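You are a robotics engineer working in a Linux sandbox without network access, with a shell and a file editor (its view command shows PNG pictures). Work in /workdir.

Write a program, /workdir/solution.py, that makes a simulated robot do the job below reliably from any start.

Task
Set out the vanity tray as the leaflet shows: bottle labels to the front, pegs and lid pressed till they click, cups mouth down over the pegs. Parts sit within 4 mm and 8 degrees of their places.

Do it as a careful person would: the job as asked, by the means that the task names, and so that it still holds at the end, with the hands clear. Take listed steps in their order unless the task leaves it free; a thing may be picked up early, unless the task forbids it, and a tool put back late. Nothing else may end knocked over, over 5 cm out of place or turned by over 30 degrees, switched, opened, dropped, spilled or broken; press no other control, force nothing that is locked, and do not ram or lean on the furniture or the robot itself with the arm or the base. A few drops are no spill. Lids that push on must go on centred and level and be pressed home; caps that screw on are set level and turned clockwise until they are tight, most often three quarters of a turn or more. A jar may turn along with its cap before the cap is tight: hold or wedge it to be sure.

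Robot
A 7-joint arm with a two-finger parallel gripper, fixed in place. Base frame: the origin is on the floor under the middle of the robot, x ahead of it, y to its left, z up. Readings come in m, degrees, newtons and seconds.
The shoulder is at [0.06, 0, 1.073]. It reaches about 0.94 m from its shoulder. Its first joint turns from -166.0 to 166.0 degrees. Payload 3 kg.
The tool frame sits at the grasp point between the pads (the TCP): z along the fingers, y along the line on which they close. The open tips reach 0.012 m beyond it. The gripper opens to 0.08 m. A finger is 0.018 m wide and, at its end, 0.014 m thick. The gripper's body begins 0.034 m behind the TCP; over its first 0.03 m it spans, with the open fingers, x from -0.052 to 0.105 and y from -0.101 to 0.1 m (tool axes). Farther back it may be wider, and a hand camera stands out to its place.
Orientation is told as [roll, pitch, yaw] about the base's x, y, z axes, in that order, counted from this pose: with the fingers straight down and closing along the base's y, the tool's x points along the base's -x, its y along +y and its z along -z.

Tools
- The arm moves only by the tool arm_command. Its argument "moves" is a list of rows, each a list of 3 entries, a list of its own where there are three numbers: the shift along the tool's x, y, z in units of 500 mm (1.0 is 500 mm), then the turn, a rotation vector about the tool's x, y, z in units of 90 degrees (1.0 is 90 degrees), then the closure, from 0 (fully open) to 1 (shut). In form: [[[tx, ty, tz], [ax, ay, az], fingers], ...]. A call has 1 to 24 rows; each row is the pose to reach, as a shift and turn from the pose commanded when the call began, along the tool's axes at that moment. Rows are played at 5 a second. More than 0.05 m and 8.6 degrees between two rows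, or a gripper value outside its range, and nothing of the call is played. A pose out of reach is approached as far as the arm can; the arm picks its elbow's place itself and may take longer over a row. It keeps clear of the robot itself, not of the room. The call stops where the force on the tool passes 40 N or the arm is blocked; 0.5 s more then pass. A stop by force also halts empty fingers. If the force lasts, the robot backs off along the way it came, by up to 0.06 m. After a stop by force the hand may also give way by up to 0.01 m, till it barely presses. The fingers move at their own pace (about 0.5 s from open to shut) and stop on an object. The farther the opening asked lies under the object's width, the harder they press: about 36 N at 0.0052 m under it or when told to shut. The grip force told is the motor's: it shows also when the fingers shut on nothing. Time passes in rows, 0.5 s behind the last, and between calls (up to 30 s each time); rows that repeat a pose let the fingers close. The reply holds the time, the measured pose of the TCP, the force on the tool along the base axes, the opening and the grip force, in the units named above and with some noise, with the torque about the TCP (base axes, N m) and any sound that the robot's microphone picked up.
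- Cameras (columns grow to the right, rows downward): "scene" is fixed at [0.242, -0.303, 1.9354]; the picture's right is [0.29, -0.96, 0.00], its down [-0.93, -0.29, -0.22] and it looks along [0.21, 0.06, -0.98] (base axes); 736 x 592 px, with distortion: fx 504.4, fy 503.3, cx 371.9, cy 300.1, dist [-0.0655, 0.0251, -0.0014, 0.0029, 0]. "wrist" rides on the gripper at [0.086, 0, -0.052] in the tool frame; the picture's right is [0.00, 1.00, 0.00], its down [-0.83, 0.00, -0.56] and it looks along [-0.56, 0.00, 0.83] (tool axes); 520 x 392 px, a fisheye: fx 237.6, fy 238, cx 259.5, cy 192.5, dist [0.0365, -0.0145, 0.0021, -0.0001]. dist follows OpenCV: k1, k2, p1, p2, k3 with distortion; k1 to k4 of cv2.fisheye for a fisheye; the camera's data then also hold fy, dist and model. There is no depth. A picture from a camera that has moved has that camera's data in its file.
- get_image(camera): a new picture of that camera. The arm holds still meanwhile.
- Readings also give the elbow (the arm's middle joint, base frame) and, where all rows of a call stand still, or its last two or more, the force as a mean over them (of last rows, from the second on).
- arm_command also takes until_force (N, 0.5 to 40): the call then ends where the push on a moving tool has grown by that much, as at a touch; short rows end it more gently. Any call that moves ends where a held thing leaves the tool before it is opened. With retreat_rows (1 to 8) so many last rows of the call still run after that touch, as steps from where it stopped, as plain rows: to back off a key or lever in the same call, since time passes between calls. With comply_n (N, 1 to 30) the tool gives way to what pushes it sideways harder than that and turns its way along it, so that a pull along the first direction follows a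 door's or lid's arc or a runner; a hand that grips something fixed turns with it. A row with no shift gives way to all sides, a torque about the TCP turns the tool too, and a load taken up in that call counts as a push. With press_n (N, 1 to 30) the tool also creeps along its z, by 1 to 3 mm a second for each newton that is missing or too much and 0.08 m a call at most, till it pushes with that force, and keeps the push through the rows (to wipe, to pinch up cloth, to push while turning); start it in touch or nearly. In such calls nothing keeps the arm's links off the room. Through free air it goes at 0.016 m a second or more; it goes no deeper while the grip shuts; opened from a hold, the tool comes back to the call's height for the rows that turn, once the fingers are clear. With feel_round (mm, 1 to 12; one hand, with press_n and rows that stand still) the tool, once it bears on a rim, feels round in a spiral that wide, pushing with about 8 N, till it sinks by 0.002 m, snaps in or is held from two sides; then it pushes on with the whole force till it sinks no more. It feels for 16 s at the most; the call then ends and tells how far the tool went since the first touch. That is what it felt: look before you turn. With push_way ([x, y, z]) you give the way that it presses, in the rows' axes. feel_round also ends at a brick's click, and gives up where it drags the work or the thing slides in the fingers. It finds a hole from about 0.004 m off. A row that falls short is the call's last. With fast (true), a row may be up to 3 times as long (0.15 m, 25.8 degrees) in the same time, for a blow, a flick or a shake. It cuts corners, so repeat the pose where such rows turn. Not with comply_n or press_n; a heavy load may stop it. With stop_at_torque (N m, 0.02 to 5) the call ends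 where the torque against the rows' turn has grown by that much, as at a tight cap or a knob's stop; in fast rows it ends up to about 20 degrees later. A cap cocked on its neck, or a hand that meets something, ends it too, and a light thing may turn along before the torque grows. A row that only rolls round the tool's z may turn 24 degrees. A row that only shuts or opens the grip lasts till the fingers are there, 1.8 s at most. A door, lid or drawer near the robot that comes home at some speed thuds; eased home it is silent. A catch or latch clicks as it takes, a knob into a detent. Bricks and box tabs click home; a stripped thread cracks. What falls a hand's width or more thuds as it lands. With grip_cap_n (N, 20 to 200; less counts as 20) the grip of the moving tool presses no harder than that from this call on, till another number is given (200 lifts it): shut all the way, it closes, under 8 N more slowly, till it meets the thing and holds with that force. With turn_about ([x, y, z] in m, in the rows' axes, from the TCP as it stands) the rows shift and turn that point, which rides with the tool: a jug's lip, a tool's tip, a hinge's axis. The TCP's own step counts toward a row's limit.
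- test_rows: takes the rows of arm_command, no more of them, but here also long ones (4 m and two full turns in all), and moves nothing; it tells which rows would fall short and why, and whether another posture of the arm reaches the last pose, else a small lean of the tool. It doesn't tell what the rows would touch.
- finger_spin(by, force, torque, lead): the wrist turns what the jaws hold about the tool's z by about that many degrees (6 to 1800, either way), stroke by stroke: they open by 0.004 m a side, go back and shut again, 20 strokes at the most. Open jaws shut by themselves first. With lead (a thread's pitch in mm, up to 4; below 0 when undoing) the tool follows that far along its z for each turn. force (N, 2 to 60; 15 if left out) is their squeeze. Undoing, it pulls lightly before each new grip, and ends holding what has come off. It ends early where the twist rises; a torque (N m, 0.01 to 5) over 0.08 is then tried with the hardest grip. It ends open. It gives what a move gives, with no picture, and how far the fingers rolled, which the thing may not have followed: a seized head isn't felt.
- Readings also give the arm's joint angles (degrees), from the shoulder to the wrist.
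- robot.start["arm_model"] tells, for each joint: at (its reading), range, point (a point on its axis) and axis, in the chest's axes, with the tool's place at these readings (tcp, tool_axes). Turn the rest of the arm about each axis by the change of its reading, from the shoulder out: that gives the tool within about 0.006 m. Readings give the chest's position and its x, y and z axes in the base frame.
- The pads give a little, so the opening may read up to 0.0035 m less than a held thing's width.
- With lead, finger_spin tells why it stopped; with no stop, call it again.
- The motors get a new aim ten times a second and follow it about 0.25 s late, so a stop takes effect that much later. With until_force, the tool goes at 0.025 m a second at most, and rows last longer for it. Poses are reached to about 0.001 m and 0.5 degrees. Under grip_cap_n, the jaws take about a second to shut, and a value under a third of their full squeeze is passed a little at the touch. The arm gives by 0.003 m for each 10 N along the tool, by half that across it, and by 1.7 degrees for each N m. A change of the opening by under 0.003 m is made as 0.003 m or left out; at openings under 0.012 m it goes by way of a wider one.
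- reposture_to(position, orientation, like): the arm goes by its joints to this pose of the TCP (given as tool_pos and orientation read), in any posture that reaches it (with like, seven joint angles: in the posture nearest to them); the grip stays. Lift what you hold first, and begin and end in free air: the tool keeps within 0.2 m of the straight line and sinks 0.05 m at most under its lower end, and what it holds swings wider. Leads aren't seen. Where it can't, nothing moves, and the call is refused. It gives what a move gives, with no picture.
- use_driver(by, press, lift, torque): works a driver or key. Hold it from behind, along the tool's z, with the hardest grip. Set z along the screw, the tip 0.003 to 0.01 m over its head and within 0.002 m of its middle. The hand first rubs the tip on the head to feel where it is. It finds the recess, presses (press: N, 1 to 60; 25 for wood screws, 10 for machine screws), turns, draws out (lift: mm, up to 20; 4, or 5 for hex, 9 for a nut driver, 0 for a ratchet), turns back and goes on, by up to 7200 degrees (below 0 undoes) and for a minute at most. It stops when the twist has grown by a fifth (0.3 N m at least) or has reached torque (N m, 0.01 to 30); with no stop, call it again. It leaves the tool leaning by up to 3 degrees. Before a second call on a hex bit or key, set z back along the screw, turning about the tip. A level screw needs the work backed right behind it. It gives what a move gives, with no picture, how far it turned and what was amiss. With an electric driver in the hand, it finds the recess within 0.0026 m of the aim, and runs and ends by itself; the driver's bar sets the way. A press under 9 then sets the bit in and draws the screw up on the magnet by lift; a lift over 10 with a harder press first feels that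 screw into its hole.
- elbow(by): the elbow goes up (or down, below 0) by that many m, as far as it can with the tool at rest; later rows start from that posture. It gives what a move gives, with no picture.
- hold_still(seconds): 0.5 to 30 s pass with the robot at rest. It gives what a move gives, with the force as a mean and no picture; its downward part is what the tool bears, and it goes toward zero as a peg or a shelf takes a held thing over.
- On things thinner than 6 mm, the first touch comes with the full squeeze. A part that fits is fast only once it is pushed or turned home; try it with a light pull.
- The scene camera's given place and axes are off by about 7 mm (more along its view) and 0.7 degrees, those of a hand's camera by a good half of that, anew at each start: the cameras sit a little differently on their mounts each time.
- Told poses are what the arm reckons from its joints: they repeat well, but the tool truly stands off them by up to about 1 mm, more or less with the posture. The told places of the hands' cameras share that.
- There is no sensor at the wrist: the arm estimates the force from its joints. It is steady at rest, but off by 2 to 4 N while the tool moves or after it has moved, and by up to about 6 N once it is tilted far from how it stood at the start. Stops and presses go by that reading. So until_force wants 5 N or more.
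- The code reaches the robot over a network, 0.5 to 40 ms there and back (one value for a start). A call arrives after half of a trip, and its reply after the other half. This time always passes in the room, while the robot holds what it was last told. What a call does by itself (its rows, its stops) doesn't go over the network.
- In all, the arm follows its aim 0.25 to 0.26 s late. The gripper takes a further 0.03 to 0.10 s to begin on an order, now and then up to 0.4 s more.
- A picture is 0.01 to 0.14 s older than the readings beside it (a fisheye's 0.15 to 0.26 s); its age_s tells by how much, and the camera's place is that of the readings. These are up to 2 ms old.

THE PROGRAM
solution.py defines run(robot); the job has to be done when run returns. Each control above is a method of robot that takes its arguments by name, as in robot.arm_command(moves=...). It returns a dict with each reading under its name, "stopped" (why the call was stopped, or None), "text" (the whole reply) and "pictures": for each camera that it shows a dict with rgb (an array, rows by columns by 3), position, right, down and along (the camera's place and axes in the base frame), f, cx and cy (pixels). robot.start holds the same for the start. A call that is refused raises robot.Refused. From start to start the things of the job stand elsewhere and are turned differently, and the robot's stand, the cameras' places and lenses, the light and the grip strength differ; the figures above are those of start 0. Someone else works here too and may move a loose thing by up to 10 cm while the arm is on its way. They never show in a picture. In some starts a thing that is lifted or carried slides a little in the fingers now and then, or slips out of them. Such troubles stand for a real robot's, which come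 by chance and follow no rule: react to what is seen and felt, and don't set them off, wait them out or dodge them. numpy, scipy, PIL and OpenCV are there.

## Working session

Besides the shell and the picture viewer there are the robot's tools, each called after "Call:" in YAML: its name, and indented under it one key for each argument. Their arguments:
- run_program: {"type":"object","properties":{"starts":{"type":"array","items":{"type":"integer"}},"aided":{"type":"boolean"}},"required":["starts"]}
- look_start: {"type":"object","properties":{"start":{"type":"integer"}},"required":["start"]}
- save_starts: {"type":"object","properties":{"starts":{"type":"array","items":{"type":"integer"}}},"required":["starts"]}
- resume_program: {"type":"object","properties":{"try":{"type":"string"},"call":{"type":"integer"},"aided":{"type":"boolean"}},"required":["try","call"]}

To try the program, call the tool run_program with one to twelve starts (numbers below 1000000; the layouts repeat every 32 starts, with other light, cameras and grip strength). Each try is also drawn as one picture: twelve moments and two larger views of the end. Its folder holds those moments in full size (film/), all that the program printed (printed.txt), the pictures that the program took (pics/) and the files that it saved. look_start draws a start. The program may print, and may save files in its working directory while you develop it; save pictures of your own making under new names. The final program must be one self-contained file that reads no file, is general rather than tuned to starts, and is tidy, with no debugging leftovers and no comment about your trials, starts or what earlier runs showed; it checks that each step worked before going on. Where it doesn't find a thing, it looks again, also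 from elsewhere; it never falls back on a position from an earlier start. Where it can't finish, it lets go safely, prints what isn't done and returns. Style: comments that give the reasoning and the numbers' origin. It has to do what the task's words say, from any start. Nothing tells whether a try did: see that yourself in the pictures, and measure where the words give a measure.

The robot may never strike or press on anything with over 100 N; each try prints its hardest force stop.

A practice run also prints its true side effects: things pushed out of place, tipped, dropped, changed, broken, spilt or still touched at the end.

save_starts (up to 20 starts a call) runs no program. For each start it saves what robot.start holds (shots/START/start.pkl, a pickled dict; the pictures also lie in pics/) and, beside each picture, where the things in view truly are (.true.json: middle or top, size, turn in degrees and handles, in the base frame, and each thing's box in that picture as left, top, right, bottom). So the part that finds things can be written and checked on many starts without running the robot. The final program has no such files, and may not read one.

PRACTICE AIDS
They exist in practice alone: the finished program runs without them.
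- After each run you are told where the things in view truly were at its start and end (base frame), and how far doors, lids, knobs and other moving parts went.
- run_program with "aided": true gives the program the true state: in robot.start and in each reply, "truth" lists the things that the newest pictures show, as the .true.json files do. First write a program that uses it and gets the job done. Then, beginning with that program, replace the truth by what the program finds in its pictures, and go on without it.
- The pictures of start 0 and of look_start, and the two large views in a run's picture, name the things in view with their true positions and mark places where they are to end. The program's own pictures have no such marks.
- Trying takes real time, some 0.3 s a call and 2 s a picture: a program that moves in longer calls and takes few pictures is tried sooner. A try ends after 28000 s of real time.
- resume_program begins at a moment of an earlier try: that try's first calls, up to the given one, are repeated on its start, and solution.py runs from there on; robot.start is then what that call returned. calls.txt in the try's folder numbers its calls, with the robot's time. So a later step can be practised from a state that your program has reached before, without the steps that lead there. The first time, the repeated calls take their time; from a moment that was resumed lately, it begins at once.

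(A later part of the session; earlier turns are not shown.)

View /workdir/runs/016_start0/film.png

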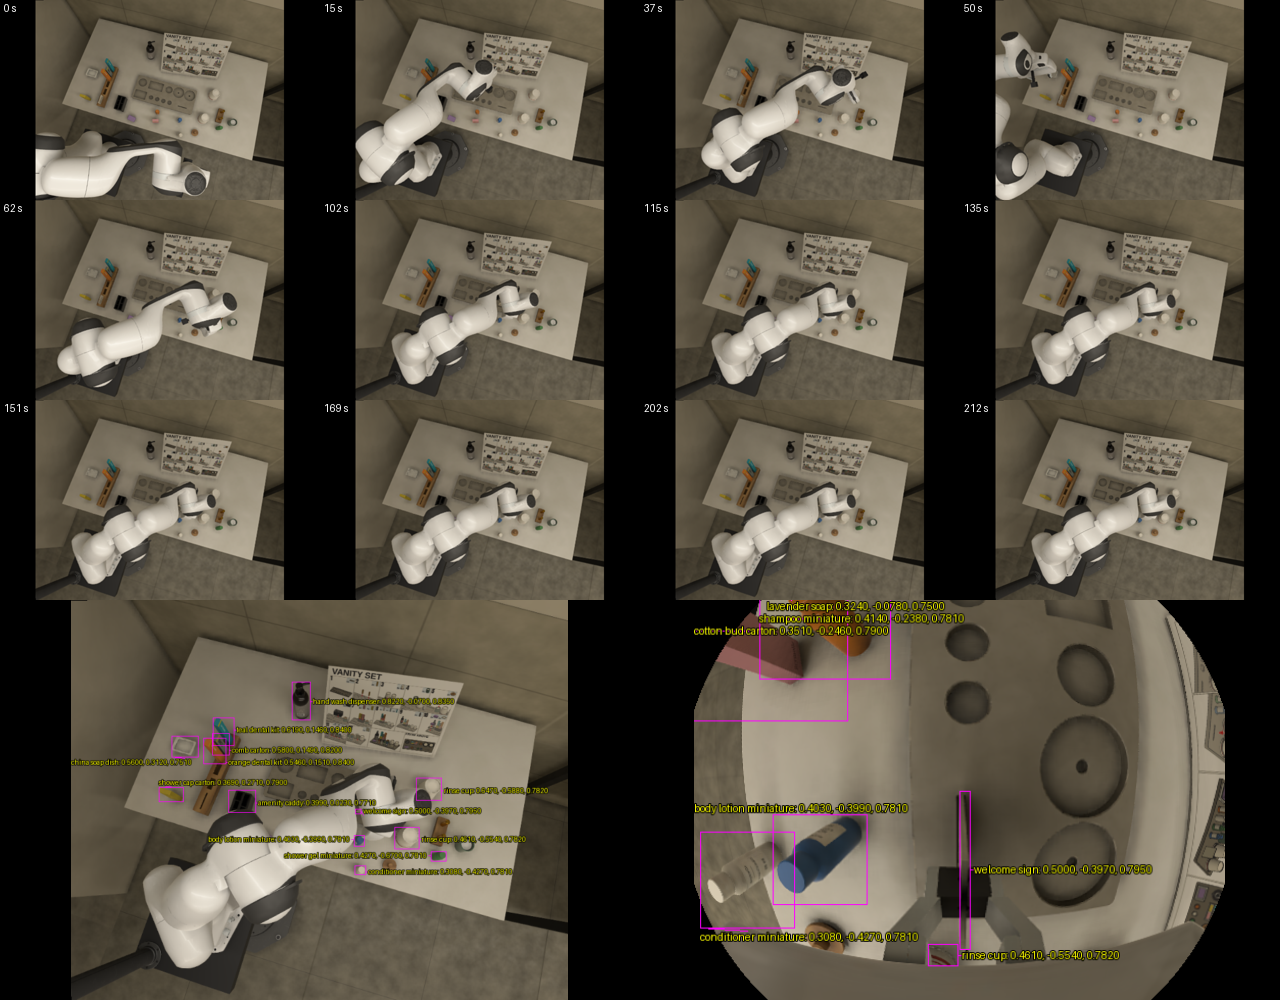

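```bash
cd /workdir && ls && wc -l src/*.py dev/*.py dev/*.sh && cat dev/hook.py dev/build.sh
```

```text
dev
pics
runs
shots
solution.py
src
start0
tmp
   204 src/a_geom.py
   154 src/b_view.py
   229 src/c_parts.py
   299 src/d_find.py
   217 src/e_arm.py
   281 src/f_plan.py
   443 src/g_job.py
     4 src/z_run.py
     7 dev/calls.py
    38 dev/cam.py
   126 dev/common.py
     4 dev/ed.py
    65 dev/explore_lib.py
    63 dev/hook.py
    11 dev/mont.py
    13 dev/moves.py
     3 dev/only.py
    12 dev/rect.py
     7 dev/resume.py
    14 dev/show.py
    18 dev/slides.py
    16 dev/state.py
     9 dev/t1.py
    14 dev/t10.py
    24 dev/t11.py
    20 dev/t12.py
    12 dev/t13.py
    20 dev/t14.py
    18 dev/t15.py
    48 dev/t2.py
    44 dev/t3.py
    26 dev/t4.py
    13 dev/t5.py
    19 dev/t6.py
    20 dev/t7.py
    10 dev/t8.py
     9 dev/t9.py
     4 dev/build.sh
     2 dev/probe.sh
  2540 total


# ---- development logging (never in the final file)
import pickle as _pickle, traceback as _tb, base64 as _b64
_LOG = {"pics": [], "calls": [], "states": {}}
_STATE = None
_ONLY = []
#STATE
_TN={'caddy':'amenity caddy','dispenser':'hand wash dispenser','yellow carton':'shower cap carton','pink carton':'cotton bud carton','teal kit':'teal dental kit','orange kit':'orange dental kit','soap':'lavender soap','shampoo':'shampoo miniature','shower gel':'shower gel miniature','body lotion':'body lotion miniature','left cup':'rinse cup','right cup':'rinse cup','dish':'china soap dish','conditioner':'conditioner miniature','jar':'cotton pad jar','comb':'comb carton','sign':'welcome sign','left peg':'cup peg','right peg':'cup peg','lid':'wooden jar lid'}
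_BASE = _STATE["call"] if _STATE else 0
def _n(): return _BASE + len(_LOG["calls"])
class _Spy:
    def __init__(s, r): s.r = r; s.start = _STATE["start"] if _STATE else r.start; s.Refused = r.Refused
    def __getattr__(s, n):
        def call(**kw):
            out = getattr(s.r, n)(**kw)
            j = _JOB[0]
            if n == "get_image":
                _LOG["pics"].append(dict(width=j.arm.width, tool=j.arm.tool, truth=out.get("truth"), call=_n() + 1, camera=kw["camera"],
                    poses={k: t.pose for k, t in j.world.things.items()}, holding=j.load and j.load.thing.name, held=j.load and j.load.pose))
            _LOG["calls"].append((n, kw, {k: v for k, v in out.items() if k not in ("pictures", "truth")}))
            if out.get("heard"): note("   HEARD", out["heard"], "call", _n())
            if out.get("stopped") and "as much as was asked" not in out["stopped"] and "bears again" not in out["stopped"]: note("   STOPPED", out["stopped"][:70], "call", _n())
            return out
        return call
_JOB = []
_init = Job.__init__
def _init2(self, robot):
    _JOB.append(self); _init(self, robot)
    if _STATE:
        self.arm.state, self.arm.opening, self.arm.mount = _STATE["arm"]
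        self.world.counter = _STATE["counter"]; self.world.extent = Delaunay(_STATE["extent"])
        for k, (p, host, seated, label) in _STATE["things"].items():
            t = self.world.things[k]; t.pose, t.host, t.seated, t.label = p, host and self.world.things[host], seated, label
        self.survey = lambda: None
Job.__init__ = _init2
_see = Job.see_to
def _see2(self, thing):
    if not thing.seated:
        w, a = self.world, self.arm
        st = {k: v for k, v in a.robot.start.items() if k not in ("pictures", "truth")}
        st["pictures"] = {"wrist": {k: v for k, v in a.robot.start["pictures"]["wrist"].items() if k != "rgb"}}
        _LOG["states"].setdefault(thing.name, dict(call=_n(), start=st, arm=({k: v for k, v in a.state.items() if k not in ("pictures", "truth")}, a.opening, a.mount),
            counter=w.counter, extent=w.extent.points, things={k: (t.pose, t.host and t.host.name, t.seated, t.label) for k, t in w.things.items()}))
    if _ONLY and thing.name not in _ONLY: return
    _see(self, thing)
Job.see_to = _see2
_run = run
def run(robot):
    np.set_printoptions(precision=1, suppress=True, linewidth=200)
    try:
        _run(_Spy(robot))
    except Exception:
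        print(_tb.format_exc()); raise
    finally:
        j = _JOB[0]
        _LOG.update(base=_BASE, mount=j.arm.mount, tray=j.world.tray.pose, counter=j.world.counter, start={k: v for k, v in j.arm.robot.start.items() if k != "pictures"},
                    end={k: (t.pose, t.seated) for k, t in j.world.things.items()})
        _pickle.dump(_LOG, open("log.pkl", "wb"))

_NOTES = []
def note(*w):
    _NOTES.append(" ".join(str(x) for x in w)); open("notes.txt", "w").write("\n".join(_NOTES) + "\n")
#!/bin/bash
cd /workdir; cat src/[a-z]_*.py > solution.py
if [ "$1" != final ]; then cat dev/hook.py >> solution.py; fi
python3 -c "import ast;ast.parse(open('solution.py').read())"
```

```bash
cd /workdir && cat src/g_job.py src/z_run.py
```

```text
# ----------------------------------------------------------------------------------------------
# The job
# ----------------------------------------------------------------------------------------------

@dataclass
class Load:
    """The part in the fingers."""
    thing: Thing
    grip: Grip
    pose: np.ndarray    # in the tool frame
    width: float        # the opening that was read once it was gripped
    origin: Place
    taken_at: np.ndarray

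    def skin(self):
        return transform(self.pose, self.thing.kind.shape.skin(7 * MM))

    def as_seen(self, step=np.zeros(6)):
        """Its pose in the tool frame after a slide. A cup is also pressed oval between the pads."""
        squash = (self.width / MM + 1) / self.grip.hold.width if self.thing.kind.dent else 1
        return stepped(step) @ np.diag([1, squash, 1, 1]) @ self.pose


class Job:
    def __init__(self, robot):
        self.arm = Arm(robot)
        self.world = World()
        self.load = None
        self.astray = []        # things that are not where they were thought to be
        self.cleared = []       # things that only seemed so, for the way the hand looked at them

    # Getting about ---------------------------------------------------------------------------

    def check_load(self, look=False):
        """Raises trouble if the fingers have lost their load."""
        arm, load = self.arm, self.load
        if load is None:
            return
        if load.thing.kind.dent:    # so light a grip hardly shows in the readings
            there = not (look or arm.alarmed) or self.gauge([arm.look()]) > 0.35
        else:
            there = arm.width > 0.6 * load.width and arm.state["gripper_force"] > 5
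        if not there:
            # It has fallen to the counter, or on to what stands there, somewhere under the hand.
            T = arm.tool @ load.pose
            self.world.put(load.thing, upright(*T[:2, 3], self.world.counter, yaw_of(T)))
            self.load = self.world.carried = None
            self.astray.append(load.thing)
            raise Trouble(f"the {load.thing.name} slipped out of the fingers")

    def move(self, poses, **options):
        arm = self.arm
        for _ in range(3):
            arrived = arm.follow(poses, **options)
            self.check_load()
            if arrived:
                return
            if arm.state["stopped"] and not arm.alarmed:
                break
            poses = poses[np.argmin([gap(arm.tool, T)[0] for T in poses]):]
        raise Trouble(f"the arm did not get there ({arm.state['stopped'] or 'out of reach'})")

    def route(self, goal):
        """A way to the goal. A load is carried low, so as not to fall far. The empty hand goes high
        if it can, over things that someone may have moved meanwhile."""
        arm, terrain = self.arm, self.world.terrain()
        skin = gripper_skin(max(arm.width, arm.opening))
        if self.load:
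            return plan_route(arm.chain, terrain, arm.tool, arm.joints, goal, np.vstack([skin, self.load.skin()]))
        return (plan_route(arm.chain, terrain, arm.tool, arm.joints, goal, skin, goal[2, 3])
                or plan_route(arm.chain, terrain, arm.tool, arm.joints, goal, skin))

    def travel(self, goal):
        route = self.route(goal)
        if route is None:
            raise Trouble("there is no way to get there")
        self.move(route)

    def fly(self, position, yaw, tilt):
        """Takes a picture from high over everything; yaw counts from the bearing."""
        arm = self.arm
        bearing, radius = arm.chain.polar(np.array(position))
        for radius in np.clip(radius, 0.40, 0.74) + np.array([0, -0.05, 0.05, -0.1, 0.1, -0.16]):
            place = arm.chain.shoulder[:2] + radius * np.array([np.cos(bearing), np.sin(bearing)])
            route = self.route(pose([*place, position[2]], tool_axes(bearing + yaw * DEG, tilt * DEG)))
            if route:
                arm.follow(route)
                arm.tidy_posture()
                break
        return arm.look()

    def lower(self, poses, force=6):
        """Goes gently through these poses till it touches; tells how far it stopped short."""
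        arm = self.arm
        for _ in range(5):
            before = arm.tool
            arrived = arm.follow(poses, stride=4 * MM, until_force=force)
            self.check_load()
            # The force reading jumps by some newtons as the arm sets off, so a stop is a touch
            # only if a second try gets no farther.
            if arrived or gap(before, arm.tool)[0] < 0.8 * MM:
                break
            poses = poses[-1:]
        return arm.tool[2, 3] - poses[-1][2, 3]

    # Surveying -------------------------------------------------------------------------------

    def find_tray(self):
        self.arm.follow([shifted(self.arm.tool, (1.12 - self.arm.tool[2, 3]) * UP)])
        tray = self.world.tray
        for bearing in np.radians([20, -20, 55, -55, 0]):
            out = np.array([np.cos(bearing), np.sin(bearing)])
            view = self.fly((*(self.arm.chain.shoulder[:2] + 0.52 * out), 1.14), 0, -10)
            search = Search([view], upright(*0.5 * out, COUNTER, bearing), (1.0, 1.2), 5 * MM)
            for T in search.candidates(tray, 3):
                T, fit = fit_pose(TRAY.shape, T, [view], [0.01, 0.01, 0.01, 0.01, 0.01, 0.05], (5, 3, 2))
                if fit.support > 0.6 and fit.count > 250:
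                    tray.pose = upright(*T[:2, 3], COUNTER, yaw_of(T))
                    return view
        raise Trouble("the tray is nowhere to be seen")

    def calibrate(self, views):
        """Finds how the hand camera really sits, and the tray, from pictures taken all round it."""
        def placing(step):
            mount, tray = self.arm.mount @ stepped(step), nudged(start, step[6:])
            return [(view, view.tool @ mount, tray) for view in views]

        start = self.world.tray.pose
        # The mount is off by about 4 mm and 0.4 degrees; the tray lies flat on the counter.
        sigma = [5 * MM] * 3 + [0.5 * DEG] * 3 + [0.01, 0.01, 2 * MM, 0, 0, 2 * DEG]
        fit = fit_edges(TRAY.shape, placing, sigma, (12, 9, 6, 4, 3, 2, 2))
        for view, camera, tray in placing(fit.step):
            view.camera = camera
        self.arm.mount = inverse(view.tool) @ camera
        self.world.tray.pose, self.world.counter = tray, tray[2, 3]
        return fit

    def sweep(self, turn=0, height=0.34):
        """Pictures of the counter all round the tray."""
        stations = [(0.44, 0, 175, -22), (0.22, 0.02, 175, -22), (-0.2, 0.1, 175, -22), (-0.42, 0.08, 175, -22),
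                    (-0.44, -0.12, 0, -15), (-0.22, -0.16, 0, -15), (0.2, -0.16, 0, -15), (0.44, -0.14, 0, -15)]
        return [self.fly(transform(self.world.tray.pose, (x, y, height)), yaw + turn, tilt)
                for x, y, yaw, tilt in stations]

    def survey(self):
        world = self.world
        views = [self.find_tray()]
        over = transform(world.tray.pose, (0, -0.04, 0.29))
        views += [self.fly(over, yaw, tilt) for yaw, tilt in ((-85, 0), (0, 18), (0, -25), (90, 0), (175, 0))]
        self.calibrate(views)
        views += self.sweep()
        world.take_stock(views)
        if len(world.standing()) < len(world.things):
            world.take_stock(views + self.sweep(turn=-80, height=0.31))
        world.extent = Delaunay([thing.pose[:2, 3] for thing in world.standing()])

    def seek(self, thing):
        """Looks for a thing that is not where it was: near there from several sides, then all over."""
        world, views = self.world, []
        for yaw in (0, 180, 90, -90) if thing.pose is not None else ():
            views.append(self.fly((*thing.pose[:2, 3], world.counter + 0.29), yaw, -22))
            if len(views) > 1 and world.relocate(thing, views):
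                return
        last, thing.pose, thing.label = thing.pose, None, 0
        world.take_stock(views + self.sweep(turn=-40, height=0.31))
        if thing.pose is None:
            thing.pose = last   # whatever is there now stays an obstacle
            raise Trouble(f"the {thing.name} is nowhere to be seen")

    # Taking ----------------------------------------------------------------------------------

    def over(self, thing, tool, room=0.018):
        """The tool raised till all of the hand is so far over the thing's top."""
        top = transform(thing.pose, thing.kind.shape.corners())[:, 2].max()
        lowest = transform(tool, gripper_skin(self.arm.opening))[:, 2].min()
        return shifted(tool, max(top + room - lowest, 0.02) * UP)

    def approach(self, move):
        """Comes down over the part; tells whether all is still as the move was planned for."""
        thing, world, arm, planned = move.thing, self.world, self.arm, move.thing.pose
        arm.opening = move.grip.opening
        hover = self.over(thing, planned @ move.grip.tool)
        high = shifted(hover, max(world.counter + 0.24 - hover[2, 3], 0.03) * UP)
        views = []
        if self.route(high):
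            self.travel(high)
            arm.raise_elbow()
            views.append(arm.look())
            self.astray += world.missing(views[0], *self.cleared)
            if self.astray:
                return False
        self.travel(hover)
        views.append(arm.look())
        T, rating = world.refine(thing, planned, views)
        note(f"  hover {rating:.2f}", 1000 * (T[:3, 3] - planned[:3, 3]), round(wrap(yaw_of(T) - yaw_of(planned)) / DEG, 1))
        if len(thing.kind.alike) > 1:
            turned, better = world.best(thing, [T @ upright(0, 0, 0, turn * DEG) for turn in thing.kind.alike[1:]], views)
            note(f"  alike {better:.2f}", round(gap(turned, T)[1] / DEG))
            if better > rating + 0.04:
                T, rating = turned, better
        if rating < FOUND:
            self.astray.append(thing)
            return False
        world.put(thing, T)
        if thing.kind is BOTTLE:
            face_label(thing, views, world.obstacles(thing))
        distance, angle = gap(planned, thing.pose)
        return distance < 4 * MM and angle < 9 * DEG

    def take(self, move):
        thing, arm, grip, kind = move.thing, self.arm, move.grip, move.thing.kind
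        tool = thing.pose @ grip.tool
        self.move([shifted(tool, (arm.tool[2, 3] - tool[2, 3]) * UP)])
        if self.lower([tool], force=8) > 3 * MM:
            raise Trouble("the hand met something on its way down")
        if kind.dent:
            # The fingers overshoot on a soft wall and come back; the wall takes a second to follow.
            for _ in range(2):
                arm.set_opening((grip.hold.width - kind.dent) * MM)
                arm.rest(1)
        else:
            arm.set_opening(0, grip_cap_n=kind.squeeze)
            # The pads give, and so the opening reads up to 3.5 mm under the width.
            if not max(grip.hold.width - 5, 1) < arm.width / MM < grip.hold.width + 3:
                raise Trouble(f"the fingers did not close on the {thing.name}")
        origin = Place(thing.pose) if thing.host is None else Place(inverse(thing.host.pose) @ thing.pose, thing.host, 0.03)
        self.load = load = Load(thing, grip, inverse(arm.tool) @ thing.pose, arm.width, origin, arm.tool)
        self.world.carried, thing.host, thing.seated = thing, None, False
        # Closing has pushed it a little. It still stands as level and as high as before.
        view = arm.look()
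        seen = view.tool @ load.as_seen()
        T, fit = fit_pose(kind.shape, seen, [view], [MM, MM, 0.3 * MM, 0.3 * DEG, 0.3 * DEG, 2 * DEG * bool(kind.period)],
                          (5, 3, 2, 2), self.world.obstacles())
        note(f"  closed w{arm.width * 1000:.1f} f{arm.state['gripper_force']} s{fit.support:.2f} n{fit.count}", 1000 * fit.step[:3], fit.step[3:] / DEG)
        load.pose = inverse(view.tool) @ T @ inverse(seen) @ view.tool @ load.pose

    def gauge(self, views):
        """Finds whether the part has slid in the fingers, and how a bottle's label faces in them.

        The rims of pockets behind the part can pass for its own edges. But they shift from one
        picture to the next, and a slide is believed only if it explains all pictures much better."""
        load = self.load

        def attempt(start, sigma, reaches):
            def placing(step):
                return [(view, view.camera, view.tool @ load.as_seen(start + step)) for view in views]
            fit = fit_edges(load.thing.kind.shape, placing, sigma, reaches, self.world.obstacles())
            return fit.support, start + fit.step

        # Between flat pads it can sink, and turn about the line between them; else they only give.
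        tight, loose = np.array([[0.7, 0.3, 0.3, 0.3, 0.5, 0.3], [1.5, 0.5, 2, 2, 1.5, 1.5]]) * np.repeat([MM, DEG], 3)
        down = -views[0].tool[2, :3]
        options = [(0, *attempt(np.zeros(6), tight, (3, 2, 2)))]
        for turn in (0,) if load.thing.kind is SIGN else (0, -6, 6):
            options += [(0.14 if turn else 0.08, *attempt(np.array([*(sink * MM * down), 0, turn * DEG, 0]), loose, (5, 3, 2, 2)))
                        for sink in ((0, 8, 16) if turn else range(0, 24, 4))]
        doubt, support, step = max(options, key=lambda option: option[1] - option[0])
        top = max(options, key=lambda option: option[1])
        note(f"  gauge {options[0][1]:.2f}", 1000 * options[0][2][[0, 2]], (options[0][2][4:5] / DEG), "SLID" if doubt else "best", f"{top[1]:.2f}", 1000 * top[2][:3], top[2][3:] / DEG, _n())
        load.pose = stepped(step) @ load.pose
        if load.thing.kind is BOTTLE:
            misfit = sum(label_misfit(load.thing, view.tool @ load.pose, view, fine=True) for view in views)
            load.pose = load.pose @ upright(0, 0, 0, ROUND_ABOUT[least(misfit)])
            note("  label", round(wrap(ROUND_ABOUT[least(misfit)]) / DEG))
        for view in views:
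            view.own.append((load.thing.kind.shape, view.tool @ load.pose))
        return support

    # Setting down ----------------------------------------------------------------------------

    def aim(self, place):
        """The tool's pose that has the part at the place."""
        return place.pose @ inverse(self.load.pose)

    def clear_of(self, tool, room):
        """The tool raised till the part that it holds is so far over all that is under it."""
        headroom = self.world.terrain().headroom(transform(tool, self.load.skin()), 2)
        return shifted(tool, (room - headroom) * UP)

    def line_up(self, place):
        """Looks at the part and its place from two heights over it, and corrects for both."""
        arm, world, views = self.arm, self.world, []
        for room in (0.04, 0.018):
            self.move([self.clear_of(self.aim(place), room)], stride=0.02)
            views.append(arm.look())
        if self.gauge(views) < 0.35:
            self.check_load(look=True)
        if place.host:
            T, rating = world.refine(place.host, place.host.pose, views, 1.5 * MM)
            note(f"  host {rating:.2f}", 1000 * (T[:3, 3] - place.host.pose[:3, 3]))
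            world.put(place.host, T)
        hand = carried(self.aim(place)[None], gripper_skin(self.load.grip.opening))
        if not world.terrain().margin(hand)[0]:
            raise Trouble("held as it is now, it leaves the hand no room")

    def insert(self, place, offset):
        """Lowers the part at its place, off by so much; tells whether it went all the way in."""
        arm, load = self.arm, self.load

        def miss():
            return place.pose[:3, 3] + offset - (arm.tool @ load.pose)[:3, 3]

        start = shifted(self.aim(place), offset + (place.depth + 4 * MM) * UP)
        self.move([shifted(start, max(arm.tool[2, 3] - start[2, 3], 0) * UP), start], stride=0.012)
        for _ in range(2):      # the joints stick, so a move ends up to a millimetre off
            if np.linalg.norm(miss()[:2]) > 0.4 * MM:
                self.move([shifted(arm.tool, miss() + (place.depth + 3 * MM) * UP)])
        before = miss()
        arm.clicked = False
        self.lower([shifted(arm.tool, miss() - 3 * MM * UP)])
        note("  lowered", 1000 * before[:2], 1000 * miss(), "of", place.depth * 1000, arm.state["ft_force"], _n())
        if not (load.thing.clicks and place.host and place.host.name == load.thing.seat[0]):
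            return -miss()[2] < 3 * MM
        if not arm.clicked:
            # The arm gives by some millimetres for each 10 N, so it is sent well past the seat.
            arm.follow([shifted(arm.tool, -0.024 * UP)], stride=1.1 * MM, until_force=25)
            note("  pressed", arm.clicked, 1000 * miss(), arm.state["ft_force"])
        return arm.clicked

    def release(self, T):
        """Lets go of the part, which is now at T, and lifts the hand off it."""
        load, arm = self.load, self.arm
        self.world.put(load.thing, T)
        self.load = self.world.carried = None
        if load.thing.kind is SIGN:
            # It has play in its slot and stays upright only if it is left at rest. So the fingers
            # first open just enough to steady it.
            arm.set_opening(5.6 * MM)
            arm.rest(1)
        arm.set_opening(load.grip.opening)
        self.move([self.over(load.thing, arm.tool)], stride=0.012)

    def set_down(self, place):
        thing, arm = self.load.thing, self.arm
        self.travel(self.clear_of(self.aim(place), 0.04))
        arm.raise_elbow()
        # The pockets leave about 1 mm of play. If the part lands on a rim twice, try all round.
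        offsets = np.vstack([np.zeros((2, 3)), circle(1.3, 0, sides=5), -circle(2.6, 0, sides=7)]) * MM
        for count, offset in enumerate(offsets if place.host else offsets[:1]):
            if count in (0, 1, 7) or thing.clicks:  # a press beside the hole shifts it in the fingers
                self.line_up(place)
            if self.insert(place, offset):
                break
            self.move([shifted(arm.tool, max(0.006, self.aim(place)[2, 3] + place.depth + 4 * MM - arm.tool[2, 3]) * UP)], stride=0.012)
        else:
            raise Trouble(f"the {thing.name} does not go in")
        self.release(place.pose)
        thing.host, thing.label = place.host, 1e3 * np.abs(wrap(ROUND_ABOUT))
        self.confirm(thing, place)

    def confirm(self, thing, place):
        """Looks whether the part has stayed as it was set; if it seems not, from other sides too."""
        world, views = self.world, [self.arm.look()]
        for yaw in (90, -90, None):
            T, rating = world.refine(thing, place.pose, views, 1.5 * MM)
            askew, rival = world.best(thing, caught(thing.kind, place), views, 1.5 * MM)
            note(f"  after {rating:.2f} rival {rival:.2f}", 1000 * (T[:3, 3] - place.pose[:3, 3]), round(gap(T, place.pose)[1] / DEG, 1))
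            if rating > max(rival, FOUND) or yaw is None:
                break
            views.append(self.fly(place.pose[:3, 3] + 0.25 * UP, yaw, -22))
        world.put(thing, T if rating >= rival else askew)
        thing.seated = max(rating, rival) > GONE and world.in_seat(thing)
        if max(rating, rival) <= GONE:
            self.astray.append(thing)

    def recover(self):
        """After trouble: sets down what is still in the fingers, and lifts the hand clear."""
        arm = self.arm
        if self.load:
            load = self.load
            # Back where it was; on the counter, so turned that the hand is as it was when it took it.
            back = upright(*load.origin.pose[:3, 3], yaw_of(load.taken_at @ load.pose))
            try:
                self.set_down(load.origin if load.origin.host else Place(back))
            except Trouble as trouble:
                print(f"While putting the {load.thing.name} back: {trouble}.")
        if self.load:
            self.lower([shifted(arm.tool, (self.world.counter - (arm.tool @ self.load.pose)[2, 3]) * UP)])
            self.astray.append(self.load.thing)
            self.release(arm.tool @ self.load.pose)
        arm.set_opening(min(max(arm.opening, arm.width + 8 * MM), FULL_OPENING))
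        arm.follow([shifted(arm.tool, max(self.world.counter + 0.22 - arm.tool[2, 3], 0) * UP)], stride=0.02)

    # The whole -------------------------------------------------------------------------------

    def round_up(self):
        """Finds the things that have gone astray, holders first, since their contents go with them."""
        astray, self.astray = self.astray, []
        for thing in self.world.things.values():
            if thing in astray or any(other.host is thing and not other.seated for other in astray):
                before = thing.pose
                self.seek(thing)
                if before is not None and gap(before, thing.pose)[0] < 4 * MM:
                    self.cleared.append(thing)

    def see_to(self, thing):
        """Gets one part into its seat."""
        troubles = 0
        self.cleared = []
        for _ in range(16):
            move = NO_MOVE
            try:
                if thing.pose is None:
                    self.astray.append(thing)
                self.round_up()
                if thing.seated:
                    return
                move = next_move(self.arm.chain, self.world, thing)
                if move.grip is None:
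                    raise Trouble("there is no way to take it and set it in")
                note(move.thing.name, "seat" if move.place.host else "ASIDE", "cost %.1f" % move.cost, "w", move.grip.hold.width, (tool_angles(move.grip.tool)[:2] / DEG).round(), "call", _n())
                if self.approach(move):
                    self.take(move)
                    self.set_down(move.place)
            except Trouble as trouble:
                print(f"{thing.name}: {trouble}.")
                note("TROUBLE", trouble, _n())
                self.recover()
                if move.grip:
                    move.thing.failed += (move.grip,)
                troubles += 1
                if troubles == 4:
                    return

    def inspect(self):
        """Looks the tray over; what is not in its seat any more goes astray."""
        for x in (-0.13, 0.13):
            self.astray += self.world.missing(self.fly(transform(self.world.tray.pose, (x, -0.03, 0.27)), 0, -5))

    def work(self):
        self.survey()
        parts = [thing for thing in self.world.things.values() if thing.seat]
        for _ in range(2):
            for part in parts:
                host = self.world.things[part.seat[0]]
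                if host.seated or host is self.world.tray:
                    self.see_to(part)
            self.inspect()
            if not self.astray and all(part.seated for part in parts):
                break
        print("Not done:", [part.name for part in parts if not part.seated])


def run(robot):
    Job(robot).work()
```

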